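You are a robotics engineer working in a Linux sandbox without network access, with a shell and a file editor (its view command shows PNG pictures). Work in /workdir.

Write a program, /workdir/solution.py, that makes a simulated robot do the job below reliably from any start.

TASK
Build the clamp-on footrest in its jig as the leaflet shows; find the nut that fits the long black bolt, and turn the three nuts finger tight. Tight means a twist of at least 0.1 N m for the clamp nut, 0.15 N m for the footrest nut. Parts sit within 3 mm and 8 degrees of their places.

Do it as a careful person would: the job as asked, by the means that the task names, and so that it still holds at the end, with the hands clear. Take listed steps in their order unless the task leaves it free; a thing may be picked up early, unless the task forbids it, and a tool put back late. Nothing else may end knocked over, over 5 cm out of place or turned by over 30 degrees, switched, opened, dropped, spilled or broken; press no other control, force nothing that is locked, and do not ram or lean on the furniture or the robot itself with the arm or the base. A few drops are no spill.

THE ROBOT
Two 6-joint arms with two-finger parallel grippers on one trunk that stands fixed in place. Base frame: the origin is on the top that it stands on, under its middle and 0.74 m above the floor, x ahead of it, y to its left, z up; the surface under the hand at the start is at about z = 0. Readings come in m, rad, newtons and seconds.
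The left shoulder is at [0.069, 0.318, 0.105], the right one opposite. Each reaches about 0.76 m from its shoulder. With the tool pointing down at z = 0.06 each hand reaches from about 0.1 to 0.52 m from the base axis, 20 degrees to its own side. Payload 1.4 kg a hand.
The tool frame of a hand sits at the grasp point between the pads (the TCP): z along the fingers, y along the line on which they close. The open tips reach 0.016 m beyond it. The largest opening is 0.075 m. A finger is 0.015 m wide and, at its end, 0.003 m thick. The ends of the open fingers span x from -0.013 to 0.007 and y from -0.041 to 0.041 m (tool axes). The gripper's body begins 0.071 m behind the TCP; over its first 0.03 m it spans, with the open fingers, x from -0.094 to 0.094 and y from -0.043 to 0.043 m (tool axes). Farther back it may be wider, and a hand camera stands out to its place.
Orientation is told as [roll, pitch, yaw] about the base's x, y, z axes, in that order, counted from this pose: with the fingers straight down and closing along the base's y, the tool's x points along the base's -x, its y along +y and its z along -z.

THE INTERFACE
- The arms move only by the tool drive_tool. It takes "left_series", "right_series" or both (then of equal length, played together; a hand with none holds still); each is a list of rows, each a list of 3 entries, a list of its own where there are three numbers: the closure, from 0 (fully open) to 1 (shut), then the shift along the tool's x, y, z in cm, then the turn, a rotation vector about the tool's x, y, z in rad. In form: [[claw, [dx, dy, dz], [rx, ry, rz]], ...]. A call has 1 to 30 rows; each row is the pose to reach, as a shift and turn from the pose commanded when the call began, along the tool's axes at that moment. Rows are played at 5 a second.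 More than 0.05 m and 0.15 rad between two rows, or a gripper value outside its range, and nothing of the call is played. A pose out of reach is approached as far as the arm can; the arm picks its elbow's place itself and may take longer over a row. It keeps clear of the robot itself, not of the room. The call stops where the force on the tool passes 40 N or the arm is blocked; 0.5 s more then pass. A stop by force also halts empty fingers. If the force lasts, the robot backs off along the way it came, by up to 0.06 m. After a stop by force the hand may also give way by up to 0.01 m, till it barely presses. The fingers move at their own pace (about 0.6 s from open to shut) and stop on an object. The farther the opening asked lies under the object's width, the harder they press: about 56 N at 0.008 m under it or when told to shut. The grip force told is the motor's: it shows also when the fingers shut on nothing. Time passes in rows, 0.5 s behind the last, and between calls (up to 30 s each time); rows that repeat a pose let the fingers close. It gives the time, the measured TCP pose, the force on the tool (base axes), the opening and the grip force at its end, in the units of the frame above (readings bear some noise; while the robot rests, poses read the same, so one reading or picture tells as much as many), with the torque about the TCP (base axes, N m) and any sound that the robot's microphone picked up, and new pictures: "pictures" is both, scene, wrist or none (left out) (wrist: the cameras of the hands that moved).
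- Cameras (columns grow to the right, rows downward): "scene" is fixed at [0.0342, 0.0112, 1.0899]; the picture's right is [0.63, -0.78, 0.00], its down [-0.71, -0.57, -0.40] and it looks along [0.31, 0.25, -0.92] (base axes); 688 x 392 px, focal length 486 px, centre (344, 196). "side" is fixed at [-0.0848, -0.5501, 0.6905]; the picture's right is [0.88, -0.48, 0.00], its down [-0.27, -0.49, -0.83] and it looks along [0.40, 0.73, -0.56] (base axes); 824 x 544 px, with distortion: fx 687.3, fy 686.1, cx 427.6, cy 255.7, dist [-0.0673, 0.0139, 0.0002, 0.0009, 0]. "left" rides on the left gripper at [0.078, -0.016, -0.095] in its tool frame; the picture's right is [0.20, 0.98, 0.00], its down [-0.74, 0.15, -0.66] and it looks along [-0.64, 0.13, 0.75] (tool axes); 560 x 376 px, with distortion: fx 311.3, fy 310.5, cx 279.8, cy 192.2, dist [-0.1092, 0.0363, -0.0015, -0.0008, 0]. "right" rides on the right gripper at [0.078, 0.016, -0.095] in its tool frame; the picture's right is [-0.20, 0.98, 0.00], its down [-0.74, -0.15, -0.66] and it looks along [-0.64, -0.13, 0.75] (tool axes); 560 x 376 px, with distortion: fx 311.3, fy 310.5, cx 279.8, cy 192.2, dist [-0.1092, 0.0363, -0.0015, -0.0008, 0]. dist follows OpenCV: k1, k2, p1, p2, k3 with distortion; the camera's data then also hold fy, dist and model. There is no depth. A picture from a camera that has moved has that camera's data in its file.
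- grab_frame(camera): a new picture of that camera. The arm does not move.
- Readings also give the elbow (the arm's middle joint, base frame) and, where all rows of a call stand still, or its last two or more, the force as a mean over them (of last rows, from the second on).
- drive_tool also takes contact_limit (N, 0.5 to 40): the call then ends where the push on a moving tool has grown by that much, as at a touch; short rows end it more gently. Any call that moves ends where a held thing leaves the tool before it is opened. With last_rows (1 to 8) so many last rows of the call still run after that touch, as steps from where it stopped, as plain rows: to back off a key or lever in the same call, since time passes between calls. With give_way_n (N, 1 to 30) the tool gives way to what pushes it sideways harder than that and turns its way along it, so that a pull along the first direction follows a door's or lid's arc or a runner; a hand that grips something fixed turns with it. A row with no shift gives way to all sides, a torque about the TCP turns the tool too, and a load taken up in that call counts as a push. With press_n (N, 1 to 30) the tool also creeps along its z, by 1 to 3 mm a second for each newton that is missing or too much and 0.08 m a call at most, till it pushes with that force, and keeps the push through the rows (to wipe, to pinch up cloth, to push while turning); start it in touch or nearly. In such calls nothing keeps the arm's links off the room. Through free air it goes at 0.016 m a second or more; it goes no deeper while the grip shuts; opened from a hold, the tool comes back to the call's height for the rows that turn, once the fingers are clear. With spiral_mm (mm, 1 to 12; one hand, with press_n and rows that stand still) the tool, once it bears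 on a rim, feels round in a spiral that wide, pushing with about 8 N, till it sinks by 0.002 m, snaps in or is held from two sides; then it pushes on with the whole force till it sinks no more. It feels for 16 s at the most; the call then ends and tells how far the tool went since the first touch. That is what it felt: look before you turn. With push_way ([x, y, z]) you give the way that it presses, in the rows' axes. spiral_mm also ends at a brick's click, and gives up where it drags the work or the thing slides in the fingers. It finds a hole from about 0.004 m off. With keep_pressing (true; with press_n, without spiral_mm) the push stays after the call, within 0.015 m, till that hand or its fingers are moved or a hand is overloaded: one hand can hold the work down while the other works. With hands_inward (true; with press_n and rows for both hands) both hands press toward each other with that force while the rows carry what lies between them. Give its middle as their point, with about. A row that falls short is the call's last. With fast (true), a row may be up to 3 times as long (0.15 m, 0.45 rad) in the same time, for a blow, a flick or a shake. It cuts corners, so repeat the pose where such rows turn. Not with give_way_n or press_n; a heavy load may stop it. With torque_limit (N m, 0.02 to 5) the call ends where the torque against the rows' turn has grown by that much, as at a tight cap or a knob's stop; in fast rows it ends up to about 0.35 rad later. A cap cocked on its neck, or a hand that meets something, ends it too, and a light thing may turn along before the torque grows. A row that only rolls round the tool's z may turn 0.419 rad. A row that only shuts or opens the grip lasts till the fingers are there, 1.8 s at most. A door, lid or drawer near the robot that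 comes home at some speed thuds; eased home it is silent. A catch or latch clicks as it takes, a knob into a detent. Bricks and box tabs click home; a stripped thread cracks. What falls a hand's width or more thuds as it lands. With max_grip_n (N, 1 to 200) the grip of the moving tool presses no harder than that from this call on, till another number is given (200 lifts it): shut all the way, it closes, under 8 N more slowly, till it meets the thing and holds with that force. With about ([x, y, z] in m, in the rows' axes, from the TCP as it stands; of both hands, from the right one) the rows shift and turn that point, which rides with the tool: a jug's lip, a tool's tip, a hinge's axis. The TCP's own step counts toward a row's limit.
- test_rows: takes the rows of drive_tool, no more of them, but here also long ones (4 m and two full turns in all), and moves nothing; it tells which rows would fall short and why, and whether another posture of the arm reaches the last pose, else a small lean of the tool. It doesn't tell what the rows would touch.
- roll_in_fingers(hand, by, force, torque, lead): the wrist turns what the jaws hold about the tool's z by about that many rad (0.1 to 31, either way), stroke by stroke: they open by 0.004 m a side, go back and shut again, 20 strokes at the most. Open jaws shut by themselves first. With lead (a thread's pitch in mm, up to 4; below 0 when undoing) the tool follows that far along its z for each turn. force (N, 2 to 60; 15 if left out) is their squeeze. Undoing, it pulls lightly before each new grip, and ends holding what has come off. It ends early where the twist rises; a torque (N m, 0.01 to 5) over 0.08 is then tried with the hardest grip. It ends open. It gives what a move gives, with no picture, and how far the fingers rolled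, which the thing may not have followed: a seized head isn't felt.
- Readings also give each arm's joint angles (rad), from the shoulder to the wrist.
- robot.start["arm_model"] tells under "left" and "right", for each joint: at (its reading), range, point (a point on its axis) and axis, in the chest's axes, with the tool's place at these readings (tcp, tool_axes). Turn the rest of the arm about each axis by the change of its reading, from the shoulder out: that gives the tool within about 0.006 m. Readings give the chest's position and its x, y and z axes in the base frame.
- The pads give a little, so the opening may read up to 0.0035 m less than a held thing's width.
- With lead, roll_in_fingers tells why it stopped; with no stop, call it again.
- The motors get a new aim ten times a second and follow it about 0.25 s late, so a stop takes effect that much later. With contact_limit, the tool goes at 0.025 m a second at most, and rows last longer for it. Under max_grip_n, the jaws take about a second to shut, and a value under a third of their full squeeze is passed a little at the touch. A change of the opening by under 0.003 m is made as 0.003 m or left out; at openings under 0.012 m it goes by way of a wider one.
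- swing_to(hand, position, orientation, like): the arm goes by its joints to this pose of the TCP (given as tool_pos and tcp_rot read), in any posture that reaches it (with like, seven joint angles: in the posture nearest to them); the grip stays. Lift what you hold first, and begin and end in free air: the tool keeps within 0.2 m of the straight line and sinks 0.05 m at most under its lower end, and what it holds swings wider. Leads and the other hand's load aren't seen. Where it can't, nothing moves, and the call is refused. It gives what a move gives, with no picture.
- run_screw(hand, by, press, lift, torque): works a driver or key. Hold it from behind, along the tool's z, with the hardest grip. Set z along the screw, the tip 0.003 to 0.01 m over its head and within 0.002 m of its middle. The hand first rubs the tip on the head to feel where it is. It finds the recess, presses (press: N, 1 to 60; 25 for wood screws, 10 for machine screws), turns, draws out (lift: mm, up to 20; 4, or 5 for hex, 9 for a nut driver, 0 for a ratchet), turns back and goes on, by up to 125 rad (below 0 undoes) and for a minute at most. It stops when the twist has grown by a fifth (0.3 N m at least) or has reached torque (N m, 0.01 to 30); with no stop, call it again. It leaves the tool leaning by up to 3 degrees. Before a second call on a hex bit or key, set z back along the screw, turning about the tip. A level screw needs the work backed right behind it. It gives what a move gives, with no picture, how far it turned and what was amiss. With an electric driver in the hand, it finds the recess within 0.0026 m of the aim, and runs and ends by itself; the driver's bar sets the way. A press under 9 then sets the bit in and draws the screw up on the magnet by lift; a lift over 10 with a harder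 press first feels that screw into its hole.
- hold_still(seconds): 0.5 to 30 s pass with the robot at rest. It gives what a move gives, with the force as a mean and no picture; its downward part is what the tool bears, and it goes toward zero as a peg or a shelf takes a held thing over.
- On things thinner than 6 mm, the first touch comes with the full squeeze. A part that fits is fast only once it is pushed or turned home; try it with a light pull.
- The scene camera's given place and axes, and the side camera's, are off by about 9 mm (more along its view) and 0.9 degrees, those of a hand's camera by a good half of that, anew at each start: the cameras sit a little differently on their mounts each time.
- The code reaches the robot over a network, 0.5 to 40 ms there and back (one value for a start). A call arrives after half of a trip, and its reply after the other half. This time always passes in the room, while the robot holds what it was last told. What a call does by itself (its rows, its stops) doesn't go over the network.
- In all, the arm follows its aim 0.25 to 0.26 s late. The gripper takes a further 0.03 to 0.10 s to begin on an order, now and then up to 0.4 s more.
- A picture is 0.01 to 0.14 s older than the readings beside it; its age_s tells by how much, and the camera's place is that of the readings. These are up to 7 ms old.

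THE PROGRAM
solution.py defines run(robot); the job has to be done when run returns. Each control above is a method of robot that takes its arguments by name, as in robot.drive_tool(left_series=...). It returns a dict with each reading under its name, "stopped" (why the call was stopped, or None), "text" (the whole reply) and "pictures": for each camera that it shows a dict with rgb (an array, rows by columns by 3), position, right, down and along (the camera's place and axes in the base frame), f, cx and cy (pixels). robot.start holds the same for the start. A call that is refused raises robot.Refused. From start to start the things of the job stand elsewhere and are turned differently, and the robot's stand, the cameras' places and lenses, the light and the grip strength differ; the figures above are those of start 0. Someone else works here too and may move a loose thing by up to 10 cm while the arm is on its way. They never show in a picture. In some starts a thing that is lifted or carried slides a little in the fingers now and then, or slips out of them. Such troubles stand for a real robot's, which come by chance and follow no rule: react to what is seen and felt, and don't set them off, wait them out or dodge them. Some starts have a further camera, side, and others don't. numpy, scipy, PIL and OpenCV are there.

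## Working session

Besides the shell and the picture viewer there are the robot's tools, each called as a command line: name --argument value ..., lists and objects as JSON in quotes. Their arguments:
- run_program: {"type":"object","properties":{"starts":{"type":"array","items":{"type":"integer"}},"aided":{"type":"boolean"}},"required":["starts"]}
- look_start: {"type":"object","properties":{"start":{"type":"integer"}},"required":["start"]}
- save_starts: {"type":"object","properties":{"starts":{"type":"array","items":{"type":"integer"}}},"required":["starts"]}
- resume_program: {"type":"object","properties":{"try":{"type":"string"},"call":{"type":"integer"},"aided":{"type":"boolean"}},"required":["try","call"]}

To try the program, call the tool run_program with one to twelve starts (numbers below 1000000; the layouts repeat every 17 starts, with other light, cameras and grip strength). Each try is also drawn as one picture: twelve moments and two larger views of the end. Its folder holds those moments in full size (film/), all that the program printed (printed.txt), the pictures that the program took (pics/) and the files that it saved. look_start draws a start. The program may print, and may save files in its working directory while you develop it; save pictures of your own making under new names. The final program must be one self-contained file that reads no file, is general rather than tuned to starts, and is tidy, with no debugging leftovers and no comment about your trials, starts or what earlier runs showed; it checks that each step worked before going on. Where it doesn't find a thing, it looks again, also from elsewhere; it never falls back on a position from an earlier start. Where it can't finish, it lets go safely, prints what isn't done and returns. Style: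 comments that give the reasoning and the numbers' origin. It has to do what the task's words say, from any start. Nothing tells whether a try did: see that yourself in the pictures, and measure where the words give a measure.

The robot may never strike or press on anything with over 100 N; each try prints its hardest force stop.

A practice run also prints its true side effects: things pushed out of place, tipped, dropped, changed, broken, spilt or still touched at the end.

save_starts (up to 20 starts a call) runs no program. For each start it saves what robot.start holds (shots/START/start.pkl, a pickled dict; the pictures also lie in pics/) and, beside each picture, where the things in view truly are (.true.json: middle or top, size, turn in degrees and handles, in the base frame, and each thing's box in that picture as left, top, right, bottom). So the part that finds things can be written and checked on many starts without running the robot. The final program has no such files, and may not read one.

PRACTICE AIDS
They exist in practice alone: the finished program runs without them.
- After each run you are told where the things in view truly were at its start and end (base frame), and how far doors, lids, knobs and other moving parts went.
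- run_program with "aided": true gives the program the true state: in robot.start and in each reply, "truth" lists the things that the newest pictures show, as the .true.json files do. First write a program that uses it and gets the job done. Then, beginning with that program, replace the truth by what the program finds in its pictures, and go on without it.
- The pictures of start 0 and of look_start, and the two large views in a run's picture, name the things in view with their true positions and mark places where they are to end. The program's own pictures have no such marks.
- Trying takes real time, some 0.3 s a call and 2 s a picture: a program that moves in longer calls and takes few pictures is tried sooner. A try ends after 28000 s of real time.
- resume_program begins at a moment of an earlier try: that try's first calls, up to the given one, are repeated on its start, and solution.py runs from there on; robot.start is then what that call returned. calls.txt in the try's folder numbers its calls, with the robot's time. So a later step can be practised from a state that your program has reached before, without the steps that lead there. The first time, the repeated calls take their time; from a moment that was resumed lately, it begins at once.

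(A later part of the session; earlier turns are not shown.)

```bash
cd /workdir; ls; wc -l src/*; cat mk.sh; cat cfg.py; cat devrun.py; cat dev.py
```

```text
__pycache__
build.py
cfg.py
dev.py
devrun.py
e1.py
e2.py
e3.py
e4.py
ed.py
edge.py
exp1.py
exp2.py
exp3.py
exp4.py
exp5.py
exp6.py
fingfit.py
jigfit.py
k1.py
k2.py
k3.py
k4.py
k5.py
kin.py
kinfit.py
lib.py
mk.sh
mont.py
o1
off.py
offl.py
old
partfit.py
pics
rp.py
runs
selfit.py
selfm.pkl
selfx.npy
shapefit.py
shapes.py
shots
solution.py
src
start0
t.py
t10.py
t11.py
t12.py
t13.py
t14.py
t15.py
t16.py
t17.py
t18.py
t19.py
t2.py
t3.py
t4.py
t5.py
t6.py
t7.py
t8.py
t9.py
tr.py
truthtab.py
v
vis.py
    88 src/a_geom.py
   189 src/b_shapes.py
    78 src/c_arm.py
   216 src/d_view.py
   299 src/e_hand.py
   247 src/f_plan.py
   160 src/g_calib.py
   222 src/h_find.py
   149 src/i_grip.py
   297 src/j_work.py
   364 src/k_job.py
  2309 total
#!/bin/bash
# mk.sh [resume checkpoint or -] [last step] [hook]
cd /workdir; r=None; [ -n "$1" ] && [ "$1" != - ] && r="'$1'"
printf "\nRESUME=$r\nLAST=${2:-10}\ndef HOOK(job): ${3:-pass}\n" > cfg.py; python3 build.py devrun.py cfg.py; python3 -c "import ast;ast.parse(open('solution.py').read())"

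RESUME=None
LAST=10
def HOOK(job): pass


import sys,time,pickle,os,traceback; sys.path.insert(0,'/workdir')
import dev
LOG=[]
def note(*a,**k):
    print(*a,**k,file=LOG[0],flush=True)
    if a and str(a[0]).startswith(('TROUBLE','seek','bring')): print(str(a[0]),*a[1:])
def mm(v): return str(np.round(np.asarray(v)*1000,1).tolist()).replace(' ','')
def run(robot):
    LOG[:]=[open('notes.txt','w')]
    robot=dev.Log(robot); np.set_printoptions(suppress=True,linewidth=200)
    if robot.start['time']>1:
        ck=dev.which(robot.start,RESUME); print('resumed',ck); job=dev.restore(ck,robot,globals()); first=int(ck.split('/s')[1])
    else:
        job=Job(robot); job.set_up(); first=0; note('checkpoint 0 call',dev.save(job,robot,'s0'))
    HOOK(job)
    try:
        for i in range(first,LAST):
            job.do(i); note('checkpoint',i+1,'call',dev.save(job,robot,'s%d'%(i+1)))
        job.park(job.hand); print('DONE')
    except Trouble as t: print('FAILED step',i,t)
    except Exception: print(traceback.format_exc()[-700:])
import pickle,time,numpy as np
from kin import *
class Log:
    """records every call and reply"""
    def __init__(s,robot):
        s.r=robot; s.start=robot.start; s.Refused=robot.Refused; s.f=open('log.pkl','wb'); s.n=0; s.last=robot.start
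        pickle.dump(('start',{},robot.start),s.f); s.f.flush()
    def __getattr__(s,name):
        def f(**k):
            t=time.time()
            s.n+=1
            r=getattr(s.r,name)(**k)
            if 'left_joint angles' in r: s.last=r
            r2=dict(r); r2['_real']=time.time()-t; r2['_n']=s.n
            pickle.dump((name,k,r2),s.f); s.f.flush()
            return r
        return f
    def note(s,tag,**k): pickle.dump(('note:'+tag,k,{}),s.f); s.f.flush()
def load(p):
    L=[]
    with open(p+'/log.pkl','rb') as f:
        while True:
            try: L.append(pickle.load(f))
            except EOFError: break
    return L
class H:
    def __init__(s,robot,hand):
        s.r=robot; s.h=hand; s.arm=Arm(robot.start,hand); s.last=robot.start; s.claw=0; s.cp=None
    @property
    def p(s): return np.array(s.last[s.h+'_tool_pos'])
    @property
    def R(s): return rpy2R(s.last[s.h+'_tcp_rot'])
    @property
    def q(s): return np.array(s.last[s.h+'_joint angles'])[IDX]
    def swing(s,p,R):
        s.last=s.r.swing_to(hand=s.h,position=[float(x) for x in p],orientation=[float(x) for x in R2rpy(R)]); s.cp=np.array(p,float); s.cR=R
        s.r.note('cmd',p=s.cp,R=s.cR)
    def path(s,poses,**k):
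        rows=[[s.claw,(100*s.cR.T@(p-s.cp)).tolist(),Rot.from_matrix(s.cR.T@R).as_rotvec().tolist()] for p,R in poses]
        s.last=s.r.drive_tool(**{s.h+'_series':rows},**k); s.cp=np.array(poses[-1][0],float); s.cR=poses[-1][1]
        s.r.note('cmd',p=s.cp,R=s.cR)
        return s.last
    def go(s,p,R,step=0.03,astep=0.12,hold=0,**k):
        p=np.array(p,float); w=Rot.from_matrix(R@s.cR.T).as_rotvec()
        n=min(30-hold,int(max(1,np.ceil(np.linalg.norm(p-s.cp)/step),np.ceil(np.linalg.norm(w)/astep))))
        return s.path([(s.cp+(p-s.cp)*i/n,rv(w*i/n)@s.cR) for i in range(1,n+1)]+[(p,R)]*hold,**k)
    def look(s): return s.r.grab_frame(camera=s.h)['pictures'][s.h]
import io,sys
class _P(pickle.Pickler):
    def persistent_id(s,o):
        if isinstance(o,Log): return ('robot',)
        if isinstance(o,type) and o.__name__ in('Job','Hand','Arm','Bench','Thing','Shape','View','Step'): return ('class',o.__name__)
        if type(o).__name__=='Shape':
            g=type(o).__init__.__globals__
            for k,v in [*g['SHAPES'].items(),('jig',g['JIG'])]:
                if v is o: return ('shape',k)
def save(job,robot,name):
    with open(name+'.ck','wb') as f: _P(f).dump((job,robot.n))
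    r=robot.last; pickle.dump((r['time'],np.r_[r['left_joint angles'],r['right_joint angles']]),open(name+'.key','wb'))
    return robot.n
def restore(path,robot,g):
    class U(pickle.Unpickler):
        def persistent_load(s,p):
            if p[0]=='robot': return robot
            if p[0]=='class': return g[p[1]]
            return g['JIG'] if p[1]=='jig' else g['SHAPES'][p[1]]
    job,n=U(open('/workdir/runs/'+path+'.ck','rb')).load()
    if robot is not None: robot.n=n
    return job

def which(start,prefix):
    import glob
    q=np.r_[start['left_joint angles'],start['right_joint angles']]; best=[]
    for f in glob.glob('/workdir/runs/%s*/s*.key'%(prefix or '')):
        t,k=pickle.load(open(f,'rb')); best.append((round(np.abs(k-q).sum()+abs(t-start['time'])/100,2),f[14:-4]))
    return min(best)[1]
```

```bash
cd /workdir; cat src/k_job.py
```

```text
# ---------------------------------------------------------------------------------- the job

class Step:
    """A part's seat in the jig (y and z in mm, turn in degrees), what it goes onto, and the heights
    (mm, of its origin in the jig) at which it meets the top of that and has to be lined up."""

    def __init__(self, kind, y, z, yaw, *stops):
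        self.kind, self.stops = kind, stops
        self.seat = pose((0, y * MM, z * MM)) @ about("z", np.radians(yaw))
        self.thing = None       # the part, once it is in


TRIES = 3
LEG_TOP, BOLT_TOP = 72.3, 151.5
# Nuts: the thread's pitch, how far they slide onto its tip, and the twist to stop at, which is twice
# what is asked: the torque's reading errs by up to 0.1 N m, and the pads give way at about 0.5 N m.
THREADS = {"clamp nut": (1.25 * MM, 3.1 * MM, 0.25), "footrest nut": (1.75 * MM, 4.4 * MM, 0.35)}
# Where to try a hole, from where the pictures show it: twice there, then on a ring round it.
POKES = np.vstack([np.zeros((2, 3)), ring(1.7, 0, n=7)[np.arange(7) * 3 % 7]]) * MM


def leaflet_steps():
    return [Step("bolt", POST_Y, 46.5, 0, (54, None)),
            Step("U-bolt", U_Y, 11.3, 90, (31, None)),
            Step("tube", U_Y, 33.9, 0, (LEG_TOP + 8, "U-bolt")),
            Step("saddle", U_Y, 42, 90, (LEG_TOP, "U-bolt")),
            Step("bracket", 1, 56, -90, (BOLT_TOP, "bolt"), (LEG_TOP, "U-bolt")),
            Step("clamp nut", U_Y - LEG, 62, 0, (LEG_TOP, "U-bolt")),
            Step("clamp nut", U_Y + LEG, 62, 0, (LEG_TOP, "U-bolt")),
            Step("rubber", POST_Y, 61.5, 0, (BOLT_TOP, "bolt")),
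            Step("washer", POST_Y, 133.5, 0, (BOLT_TOP, "bolt")),
            Step("footrest nut", POST_Y, 136.5, 0, (BOLT_TOP, "bolt"))]


class Job(Workshop):

    def __init__(self, robot):
        super().__init__(robot)
        self.steps = leaflet_steps()

    def part(self, kind):
        return next((thing for thing in self.seated if thing.kind == kind), None)

    def ways(self, step):
        """The ways into its seat, one for each turn that a part may have there."""
        seats = self.jig.T @ step.seat @ twins(step.kind)
        entry = step.stops[0][0] * MM - step.seat[2, 3]
        if step.kind not in THREADS:
            return raised(seats, np.r_[0, np.linspace(5 * MM, entry + 0.012, 5)])
        # A nut may have any turn, and there has to be room to start it by a sixth of a turn.
        seats = self.jig.T @ step.seat @ about("z", np.arange(0, 2 * PI, PI / 12)) @ up(entry - THREADS[step.kind][1])
        return seats[:, None] @ np.concatenate([up([0, 0.005, 0.016]), about("z", [-PI / 6, -PI / 3])])

    def sight(self, onto=None, touching=False):
        """Measure the held part, the tool and what the part goes onto against the jig, with both hands' cameras."""
        hand, held, helper = self.hand, self.hand.held, self.helper
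        self.still_held(hand)
        targets = [onto] if onto else []
        anchors = [thing for thing in [self.jig, *self.seated] if thing is not onto]
        doubts = [[0.5 * MM, 0.3 * MM, 0.5 * MM, 0.01, 0.01, 0.015]] + [[0.3 * MM] * 2 + [0] + [0.005] * 3] * len(targets)
        views = [hand.look_close(), helper.look()]
        believed = np.array([view.T for view in views])
        cameras = inv([hand.error, helper.error]) @ believed
        # The part is first taken to be where it was, and is only sought elsewhere if that fits worse than it did.
        for search in (False, True):
            views[0].T, views[1].T = cameras
            tool = cameras[0] @ inv(hand.mount())
            views[1].screens = hand.screens(inv(cameras[1]) @ tool)
            part = Thing(held.kind, tool @ held.T, held.shape)
            if search:
                part.T = between_pads(part, views, tool, hand.width, anchors + targets, touching)
            poses, cameras = measure(views, [part, *targets], doubts, anchors, (6, 5, 4, 3, 2, 2)[2 * search:], part,
                                     [tool @ up(0.008)] + [thing.T for thing in targets])
            part.T, views[0].T, views[1].T = poses[0], *cameras
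            score = scan(part, views, np.zeros((1, 3)))[1]
            if 0 < held.score < score + 0.05:
                break
        before = held.T
        held.T, held.score = hand.mount() @ inv(cameras[0]) @ part.T, score
        if onto:
            onto.T = poses[1]
        hand.error, helper.error = believed @ inv(cameras)
        note(" sight %.2f" % held.score, "S" * int(search), mm((held.T - before)[:3, 3]), mm(turn_of(held.T @ inv(before))), "arm", mm((hand.error @ poses[0] - poses[0])[:3, 3]), mm((helper.error @ poses[0] - poses[0])[:3, 3]))
        self.robot.note("sight2", before=before, believed=believed, width=hand.width, score=held.score, onto=bool(onto), touching=touching, cameras=cameras, part=(part.kind, poses[0]), things=[(t.kind, t.T) for t in anchors + targets], mount=hand.mount())

    def tool_for(self, T):
        """Where to send the tool, for the held part to get to T."""
        return self.hand.error @ T @ inv(self.hand.held.T)

    def install(self, step):
        """Take a part from the table to its seat; a nut only onto the tip of its thread."""
        hand, bench, kind = self.hand, self.bench, step.kind
        way = self.fetch(kind, self.ways(step))
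        hand.error = self.helper.error = np.eye(4)
        seat = way[0]
        hover = step.stops[0][0] * MM + 0.012 - seat[2, 3]
        # It may slide down on the way, so it arrives as much higher as the arm allows.
        path = hand.solve(self.tool_for(up(np.r_[hover - 0.012, 0, hover + np.arange(0, 0.03, 0.005)]) @ seat))
        path = path[np.cumprod(hand.arm.room(path) > 0.02).astype(bool)]
        if len(path) < 3:
            raise Trouble(f"the {kind} has slid too far in the fingers")
        bench.travel(hand, path[-1])
        bench.travel(self.helper, bench.posture_to_watch(self.helper, hand, path[[0, 1, -1]]))
        for height, onto in step.stops:
            self.enter(seat, height * MM, self.part(onto), THREADS[kind][1] if kind in THREADS else 6 * MM)
        if kind in THREADS:
            T = self.start_nut(step)
        else:
            T = self.push_home(seat)
        step.thing = Thing(kind, T)
        self.let_go(hand, hand.width + 2 * GAP, hover + 0.03)
        bench.things.append(step.thing)
        self.seated.append(step.thing)
        self.park(self.helper)
        self.check(step)

    def push_home(self, seat):
        """Lower the held part to its seat, or as near as the fingers can follow it, and return its pose."""
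        hand = self.hand
        for _ in range(2):
            goals = up(np.arange(0, 0.01, 1 * MM)) @ seat
            free = self.bench.clearance(hand, hand.solve(goals @ inv(hand.held.T))) > -0.5 * MM
            goal = goals[free.argmax()]
            self.lower(self.tool_for(goal), 2 * MM, (0, 1, 2))
            self.sight(touching=True)
            T = inv(hand.error) @ hand.tool @ hand.held.T
            note(" down", free.argmax(), mm((inv(seat) @ T)[:3, 3]), mm(turn_of(inv(seat) @ T)), hand.reply["left_force"])
            if T[2, 3] < goal[2, 3] + 3 * MM:
                break
        if T[2, 3] > seat[2, 3] + 12 * MM:       # over less, it slides home when it is let go
            raise Trouble(f"the {hand.held.kind} does not go down")
        return T

    def lined_up(self, seat, height, onto):
        """The pose in which a part, with its origin at this height, is in line with the top of what it goes onto."""
        T = up(height - seat[2, 3]) @ seat
        if onto is None:
            return T
        meant = self.jig.T @ next(step.seat for step in self.steps if step.thing is onto)
        top = onto.T @ up(onto.shape.corners[:, 2].max())
        turn = 0 if onto.kind == "bolt" or self.part("bracket") else wrap(yaw_of(onto.T) - yaw_of(meant), PI)
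        return pose(top[:3, 3] * (1, 1, 0)) @ about("z", turn) @ pose(-meant[:3, 3] * (1, 1, 0)) @ T

    def enter(self, seat, height, onto, depth):
        """Line the held part up just over this height, and lower it by the depth past there.

        Where it meets a rim, it is lifted and tried a little aside: dragged, it would take the loose bolt along.
        """
        hand, slack = self.hand, min(3 * MM, depth - 1.3 * MM)
        hole = inv(seat) @ (*(onto.T if onto else seat)[:2, 3], seat[2, 3], 1)

        def tool_for(gap):
            return self.tool_for(pose(aside) @ self.lined_up(seat, height + gap, onto))

        def miss(gap):
            return ((tool_for(gap) - hand.tool) @ hand.held.T @ hole)[:3]

        self.sight(onto)
        for aside in POKES:
            # The joints stick and slip, so that a millimetre is about as near as they get.
            for gap, within in np.array([(9, 2.5), (3, 0.7), (3, 0.9), (3, 1.1), (3, 1.4)]) * MM:
                if norm(miss(gap) * (1, 1, 0.3 * (gap < 5 * MM))) > within:
                    hand.settle(tool_for(gap), 0.6 * within, (hand.held.T @ hole)[:3], 3)
                    self.sight(onto)
                    note("  miss", mm(miss(gap)))
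            through = self.lower(tool_for(-depth), slack, (0, 1))
            self.sight(onto, touching=True)
            note("  in", through, mm(aside), mm(miss(-depth)))
            if through and -miss(-depth)[2] < slack + 1 * MM:
                return
            hand.rise(miss(6 * MM)[2] + 2 * MM)
        raise Trouble(f"the {hand.held.kind} does not go in")

    def lower(self, T, within, radii):
        """Lower the tool to T and press lightly; where the part catches, work it round in circles of these radii (mm).

        The arm gives by about 1.5 mm a newton, so the way is gone in pieces, to press with 10 N at most.
        """
        hand, start = self.hand, self.hand.tool
        off = inv(start) @ T
        pieces = int(norm(off[:3, 3]) / 0.014) + 1
        for k in range(1, pieces + 1):
            goal = moved(start, np.r_[off[:3, 3], turn_of(off)] * k / pieces)
            slack = within if k == pieces else 4 * MM
            hand.glide(up(-1.5 * MM * (k == pieces)) @ goal, 2 * MM, free=False)
            for radius in radii:
                if hand.tool[2, 3] < goal[2, 3] + slack:
                    break
                note("  caught", mm((hand.tool - goal)[:3, 3]), radius, hand.reply["left_force"])
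                press = max(hand.tool[2, 3] - 5 * MM, goal[2, 3] - 3 * MM) - goal[2, 3]
                a = np.linspace(0, 4 * PI, 21)[:-1]
                r = radius * MM * np.sin(a / 4) ** 0.5
                circles = pose(np.c_[r * np.cos(a), r * np.sin(a), np.full(len(a), press)])
                hand.follow(hand.solve(circles @ goal)[::1 if radius else 8], free=False)
                hand.glide(up(-1.5 * MM * (k == pieces)) @ goal, 2 * MM, free=False)
            if hand.tool[2, 3] > goal[2, 3] + slack:
                return False
        return True

    def expected(self, step):
        """Where a part in the jig should be: in its seat, turned as it was put in; a nut on its thread."""
        seats, T = self.jig.T @ step.seat @ twins(step.kind), step.thing.T
        if step.kind in THREADS:
            return pose((*seats[0, :2, 3], T[2, 3])) @ about("z", yaw_of(T))
        return seats[norm(turn_of(inv(seats) @ T), axis=1).argmin()]

    def check(self, step):
        """Look at the jig from a few sides, and measure what is in it, starting from where it should be."""
        thing = step.thing
        views = self.close_views(self.hand, thing.centre, 3)
        for other in self.steps:
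            if other.thing:
                other.thing.T = self.expected(other)
        seat, earlier = thing.T, [other for other in self.seated if other is not thing]
        doubt = [1 * MM] * 3 + [0.015, 0.015, 0.03]
        _, cameras = measure(views, earlier, [doubt] * len(earlier), [self.jig], (6, 4, 3, 2))
        for view, T in zip(views, cameras):
            view.T = T
        heights = np.arange(-6 * MM, step.stops[0][0] * MM - step.seat[2, 3] + 2 * MM, 1 * MM)
        turns = about("z", np.arange(-2, 3) * PI / 15) if LOOKS[step.kind][1] == PI / 3 else [np.eye(4)]
        thing.T, _ = scan(thing, views, square(3 * MM, 1 * MM, heights), turns, [self.jig, *earlier])
        poses, cameras = measure(views, self.seated, [doubt] * len(self.seated), [self.jig], (3, 3, 2, 2))
        for item, T in zip([*self.seated, *views], [*poses, *cameras]):
            item.T = T
        score = scan(thing, views, square(0.5 * MM, 0.5 * MM), others=[self.jig, *earlier])[1]
        self.robot.note("check", cameras=cameras, things=[(t.kind, t.T) for t in [self.jig, *self.seated]], kind=thing.kind)
        note(" seated %.2f" % score, mm((inv(seat) @ thing.T)[:3, 3]), *["%s %.2f %s%d" % (s.kind[:3], scan(s.thing, views, square(1 * MM, 0.5 * MM), others=[self.jig, *self.seated])[1], mm((inv(self.jig.T @ s.seat) @ s.thing.T)[:3, 3]), np.degrees(tilt_of(s.thing.T))) for s in self.steps if s.thing])
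        high = (thing.T - seat)[2, 3] > 2.5 * MM and step.kind not in THREADS
        if score < 0.3 or high or tilt_of(thing.T) > 0.07:
            note("TROUBLE not seated", step.kind, round(score, 2), high, tilt_of(thing.T).round(2))

    def start_nut(self, step):
        """Give the held nut its first turn, pressing it lightly onto the thread. Returns its pose."""
        hand = self.hand
        nut = hand.tool @ hand.held.T
        axis = pose(nut[:3, 3]) @ about("z", yaw_of(nut))
        path = hand.solve(up(-2 * MM) @ axis @ about("z", -np.arange(1, 19) * PI / 27) @ inv(hand.held.T))
        free = (hand.arm.room(path) > 0.02) & (self.bench.clearance(hand, path, hand.width + 2 * GAP) > 0)
        path = path[np.cumprod(free).astype(bool)]
        if len(path):
            hand.follow(path, free=False)
        note(" nut on", mm(inv(self.jig.T) @ inv(hand.error) @ nut[:, 3]), len(path))
        place = (inv(hand.error) @ nut)[:3, 3] - (0, 0, THREADS[step.kind][0] * len(path) / 54)
        return pose(place) @ about("z", yaw_of(inv(hand.error) @ hand.tool @ hand.held.T))

    def strokes(self, step):
        """The grip with which a nut can be turned farthest at a time, its width, and the turns from and to."""
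        hand, nut = self.hand, step.thing
        yaws, lowest = np.arange(0, 2 * PI, PI / 36), (self.jig.T @ step.seat)[2, 3]
        poses = up([min(lowest - nut.T[2, 3], 0), 0, 0.014])[:, None] @ pose(nut.T[:3, 3]) @ about("z", yaws)
        best = -np.inf,
        for grip, width, cost in zip(*grips(step.kind)):
            q = hand.solve(poses @ grip)
            free = (hand.arm.room(q) > 0.06).all(0)
            for level in q:
                free[free] = self.bench.clearance(hand, level[free], width + 2 * GAP, skip=[nut]) > 1 * MM
            runs, count = ndimage.label(np.tile(free, 2))
            for run in range(1, count + 1):
                first, last = np.flatnonzero(runs == run)[[0, -1]] * PI / 36
                merit = min(last - first, PI + 0.1) - 4 * cost
                if merit > best[0] and last - first > PI / 3 + 0.15:
                    trim = max(last - first - PI - 0.1, 0) / 2
                    best = merit, grip, width, last - trim, first + trim
        if len(best) == 1:
            raise Trouble(f"there is no room to turn the {step.kind}")
        note(" strokes pitch %.1f" % -np.arctan2(-best[1][2, 0], -best[1][2, 2]), np.round(best[3:], 2))
        return best[1:]

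    def turn_nut(self, step, most):
        """Turn a nut down by up to so many radians. Returns how far it went, and whether it is tight."""
        hand, nut = self.hand, step.thing
        pitch, _, twist = THREADS[step.kind]
        grip, width, high, low = self.strokes(step)
        opening, turned, tight, error = width + 2 * GAP, 0, False, None

        def tool_for(yaw, rise=0):
            return pose(nut.T[:3, 3] + np.outer(rise, (0, 0, 1))) @ about("z", yaw) @ grip

        while turned < most - 0.05 and not tight:
            start = high - (high - yaw_of(nut.T)) % (PI / 3)        # the fingers meet two flats
            hand.grip(opening)
            if error is None:
                self.bench.travel(hand, hand.solve(tool_for(start, 0.014)[0]))
                view = hand.look_close()
                _, (camera,) = measure([view], [], [], [self.jig, *self.seated])
                error = view.T @ inv(camera)
                hand.glide(error @ tool_for(start)[0], 3 * MM)
            else:
                now = start - (start - end) % (2 * PI)
                hand.follow(hand.solve(error @ tool_for(np.linspace(now, start, int((start - now) / 0.12) + 2)[1:])))
            hand.settle(error @ tool_for(start)[0], 1.2 * MM, tries=2)
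            self.shut(hand, step.kind, width)
            if hand.width < width - 4 * MM:
                raise Trouble(f"the {step.kind} is not on its thread")
            w0 = hand.width
            yaws = np.linspace(start, max(low, start - most + turned), 30)
            yaws = np.linspace(start, yaws[-1], int((start - yaws[-1]) / 0.1) + 2)[1:]
            try:
                hand.follow(hand.solve(error @ tool_for(yaws, (yaws - start) * pitch / (2 * PI) - 0.5 * MM)),
                            free=False, torque_limit=twist)
            except Stopped as stop:
                note(stop)
                tight = True
            end = start - wrap(start - yaw_of(inv(error) @ hand.tool @ inv(grip)) - 2) - 2
            turned += start - end
            nut.T = pose(nut.T[:3, 3] - (0, 0, (start - end) * pitch / (2 * PI))) @ about("z", end)
            note("  T %.2f z%.1f w%.1f/%.1f m%.2f" % (start - end, nut.T[2, 3] * 1000, w0 * 1000, hand.width * 1000, hand.reply["left_moment"][2]), end="")
        self.let_go(hand, opening, 0.03)
        note("")
        return turned, tight

    def tighten(self, last):
        """Run the nuts of a kind down to their seats, and then tighten them by turns, so that the clamp stays level."""
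        steps = [step for step in self.steps if step.kind == last.kind]
        for step in steps:
            pitch = THREADS[step.kind][0]
            self.turn_nut(step, 2 * PI * (step.thing.T[2, 3] - (self.jig.T @ step.seat)[2, 3]) / pitch - PI)
            self.check(step)
        done = 0
        for step in steps * 12:
            turned, tight = self.turn_nut(step, 2 * PI)
            done = done + 1 if tight and turned < 0.5 else int(tight)
            if done >= 2:
                return self.check(step)
        raise Trouble(f"the {step.kind} does not get tight")

    def recover(self, seat):
        """Get the hands empty and into free air."""
        if not self.helper.held and self.bench.lowest(self.helper, self.helper.q[None])[0] > 0.08:
            self.park(self.helper)
        for hand in self.hands:
            if hand.held:
                hand.grip(0, SQUEEZE.get(hand.held.kind, 200))
                if hand.width < hand.held_width - 3 * MM:
                    self.missing.append(Thing(hand.held.kind, hand.tool @ hand.held.T))
                    note("TROUBLE dropped at", mm(hand.tool[:3, 3]))
                    hand.held = None
            if hand.held:
                hand.rise(0.11 if norm((hand.tool - self.jig.T)[:2, 3]) < 0.1 else 0.02)
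                self.put_aside(hand, seat)
            elif self.bench.clearance(hand, hand.q, floor=0.06)[0] < 0.008:
                self.let_go(hand, hand.width + 2 * GAP)
        self.park(self.helper)

    def attempt(self, action, step):
        """Do something for a step, and try again after trouble."""
        for tries in range(TRIES):
            try:
                if tries:
                    self.recover(self.jig.T @ step.seat)
                return action(step)
            except Trouble as trouble:
                note("TROUBLE", trouble)
                last = trouble
        raise last

    def do(self, i):
        step = self.steps[i]
        self.attempt(self.install, step)
        self.hand.floor = 0.09          # with the bolt in its place, the rubber is the tallest loose part
        if step.kind in THREADS and all(other.thing for other in self.steps if other.kind == step.kind):
            self.attempt(self.tighten, step)
```

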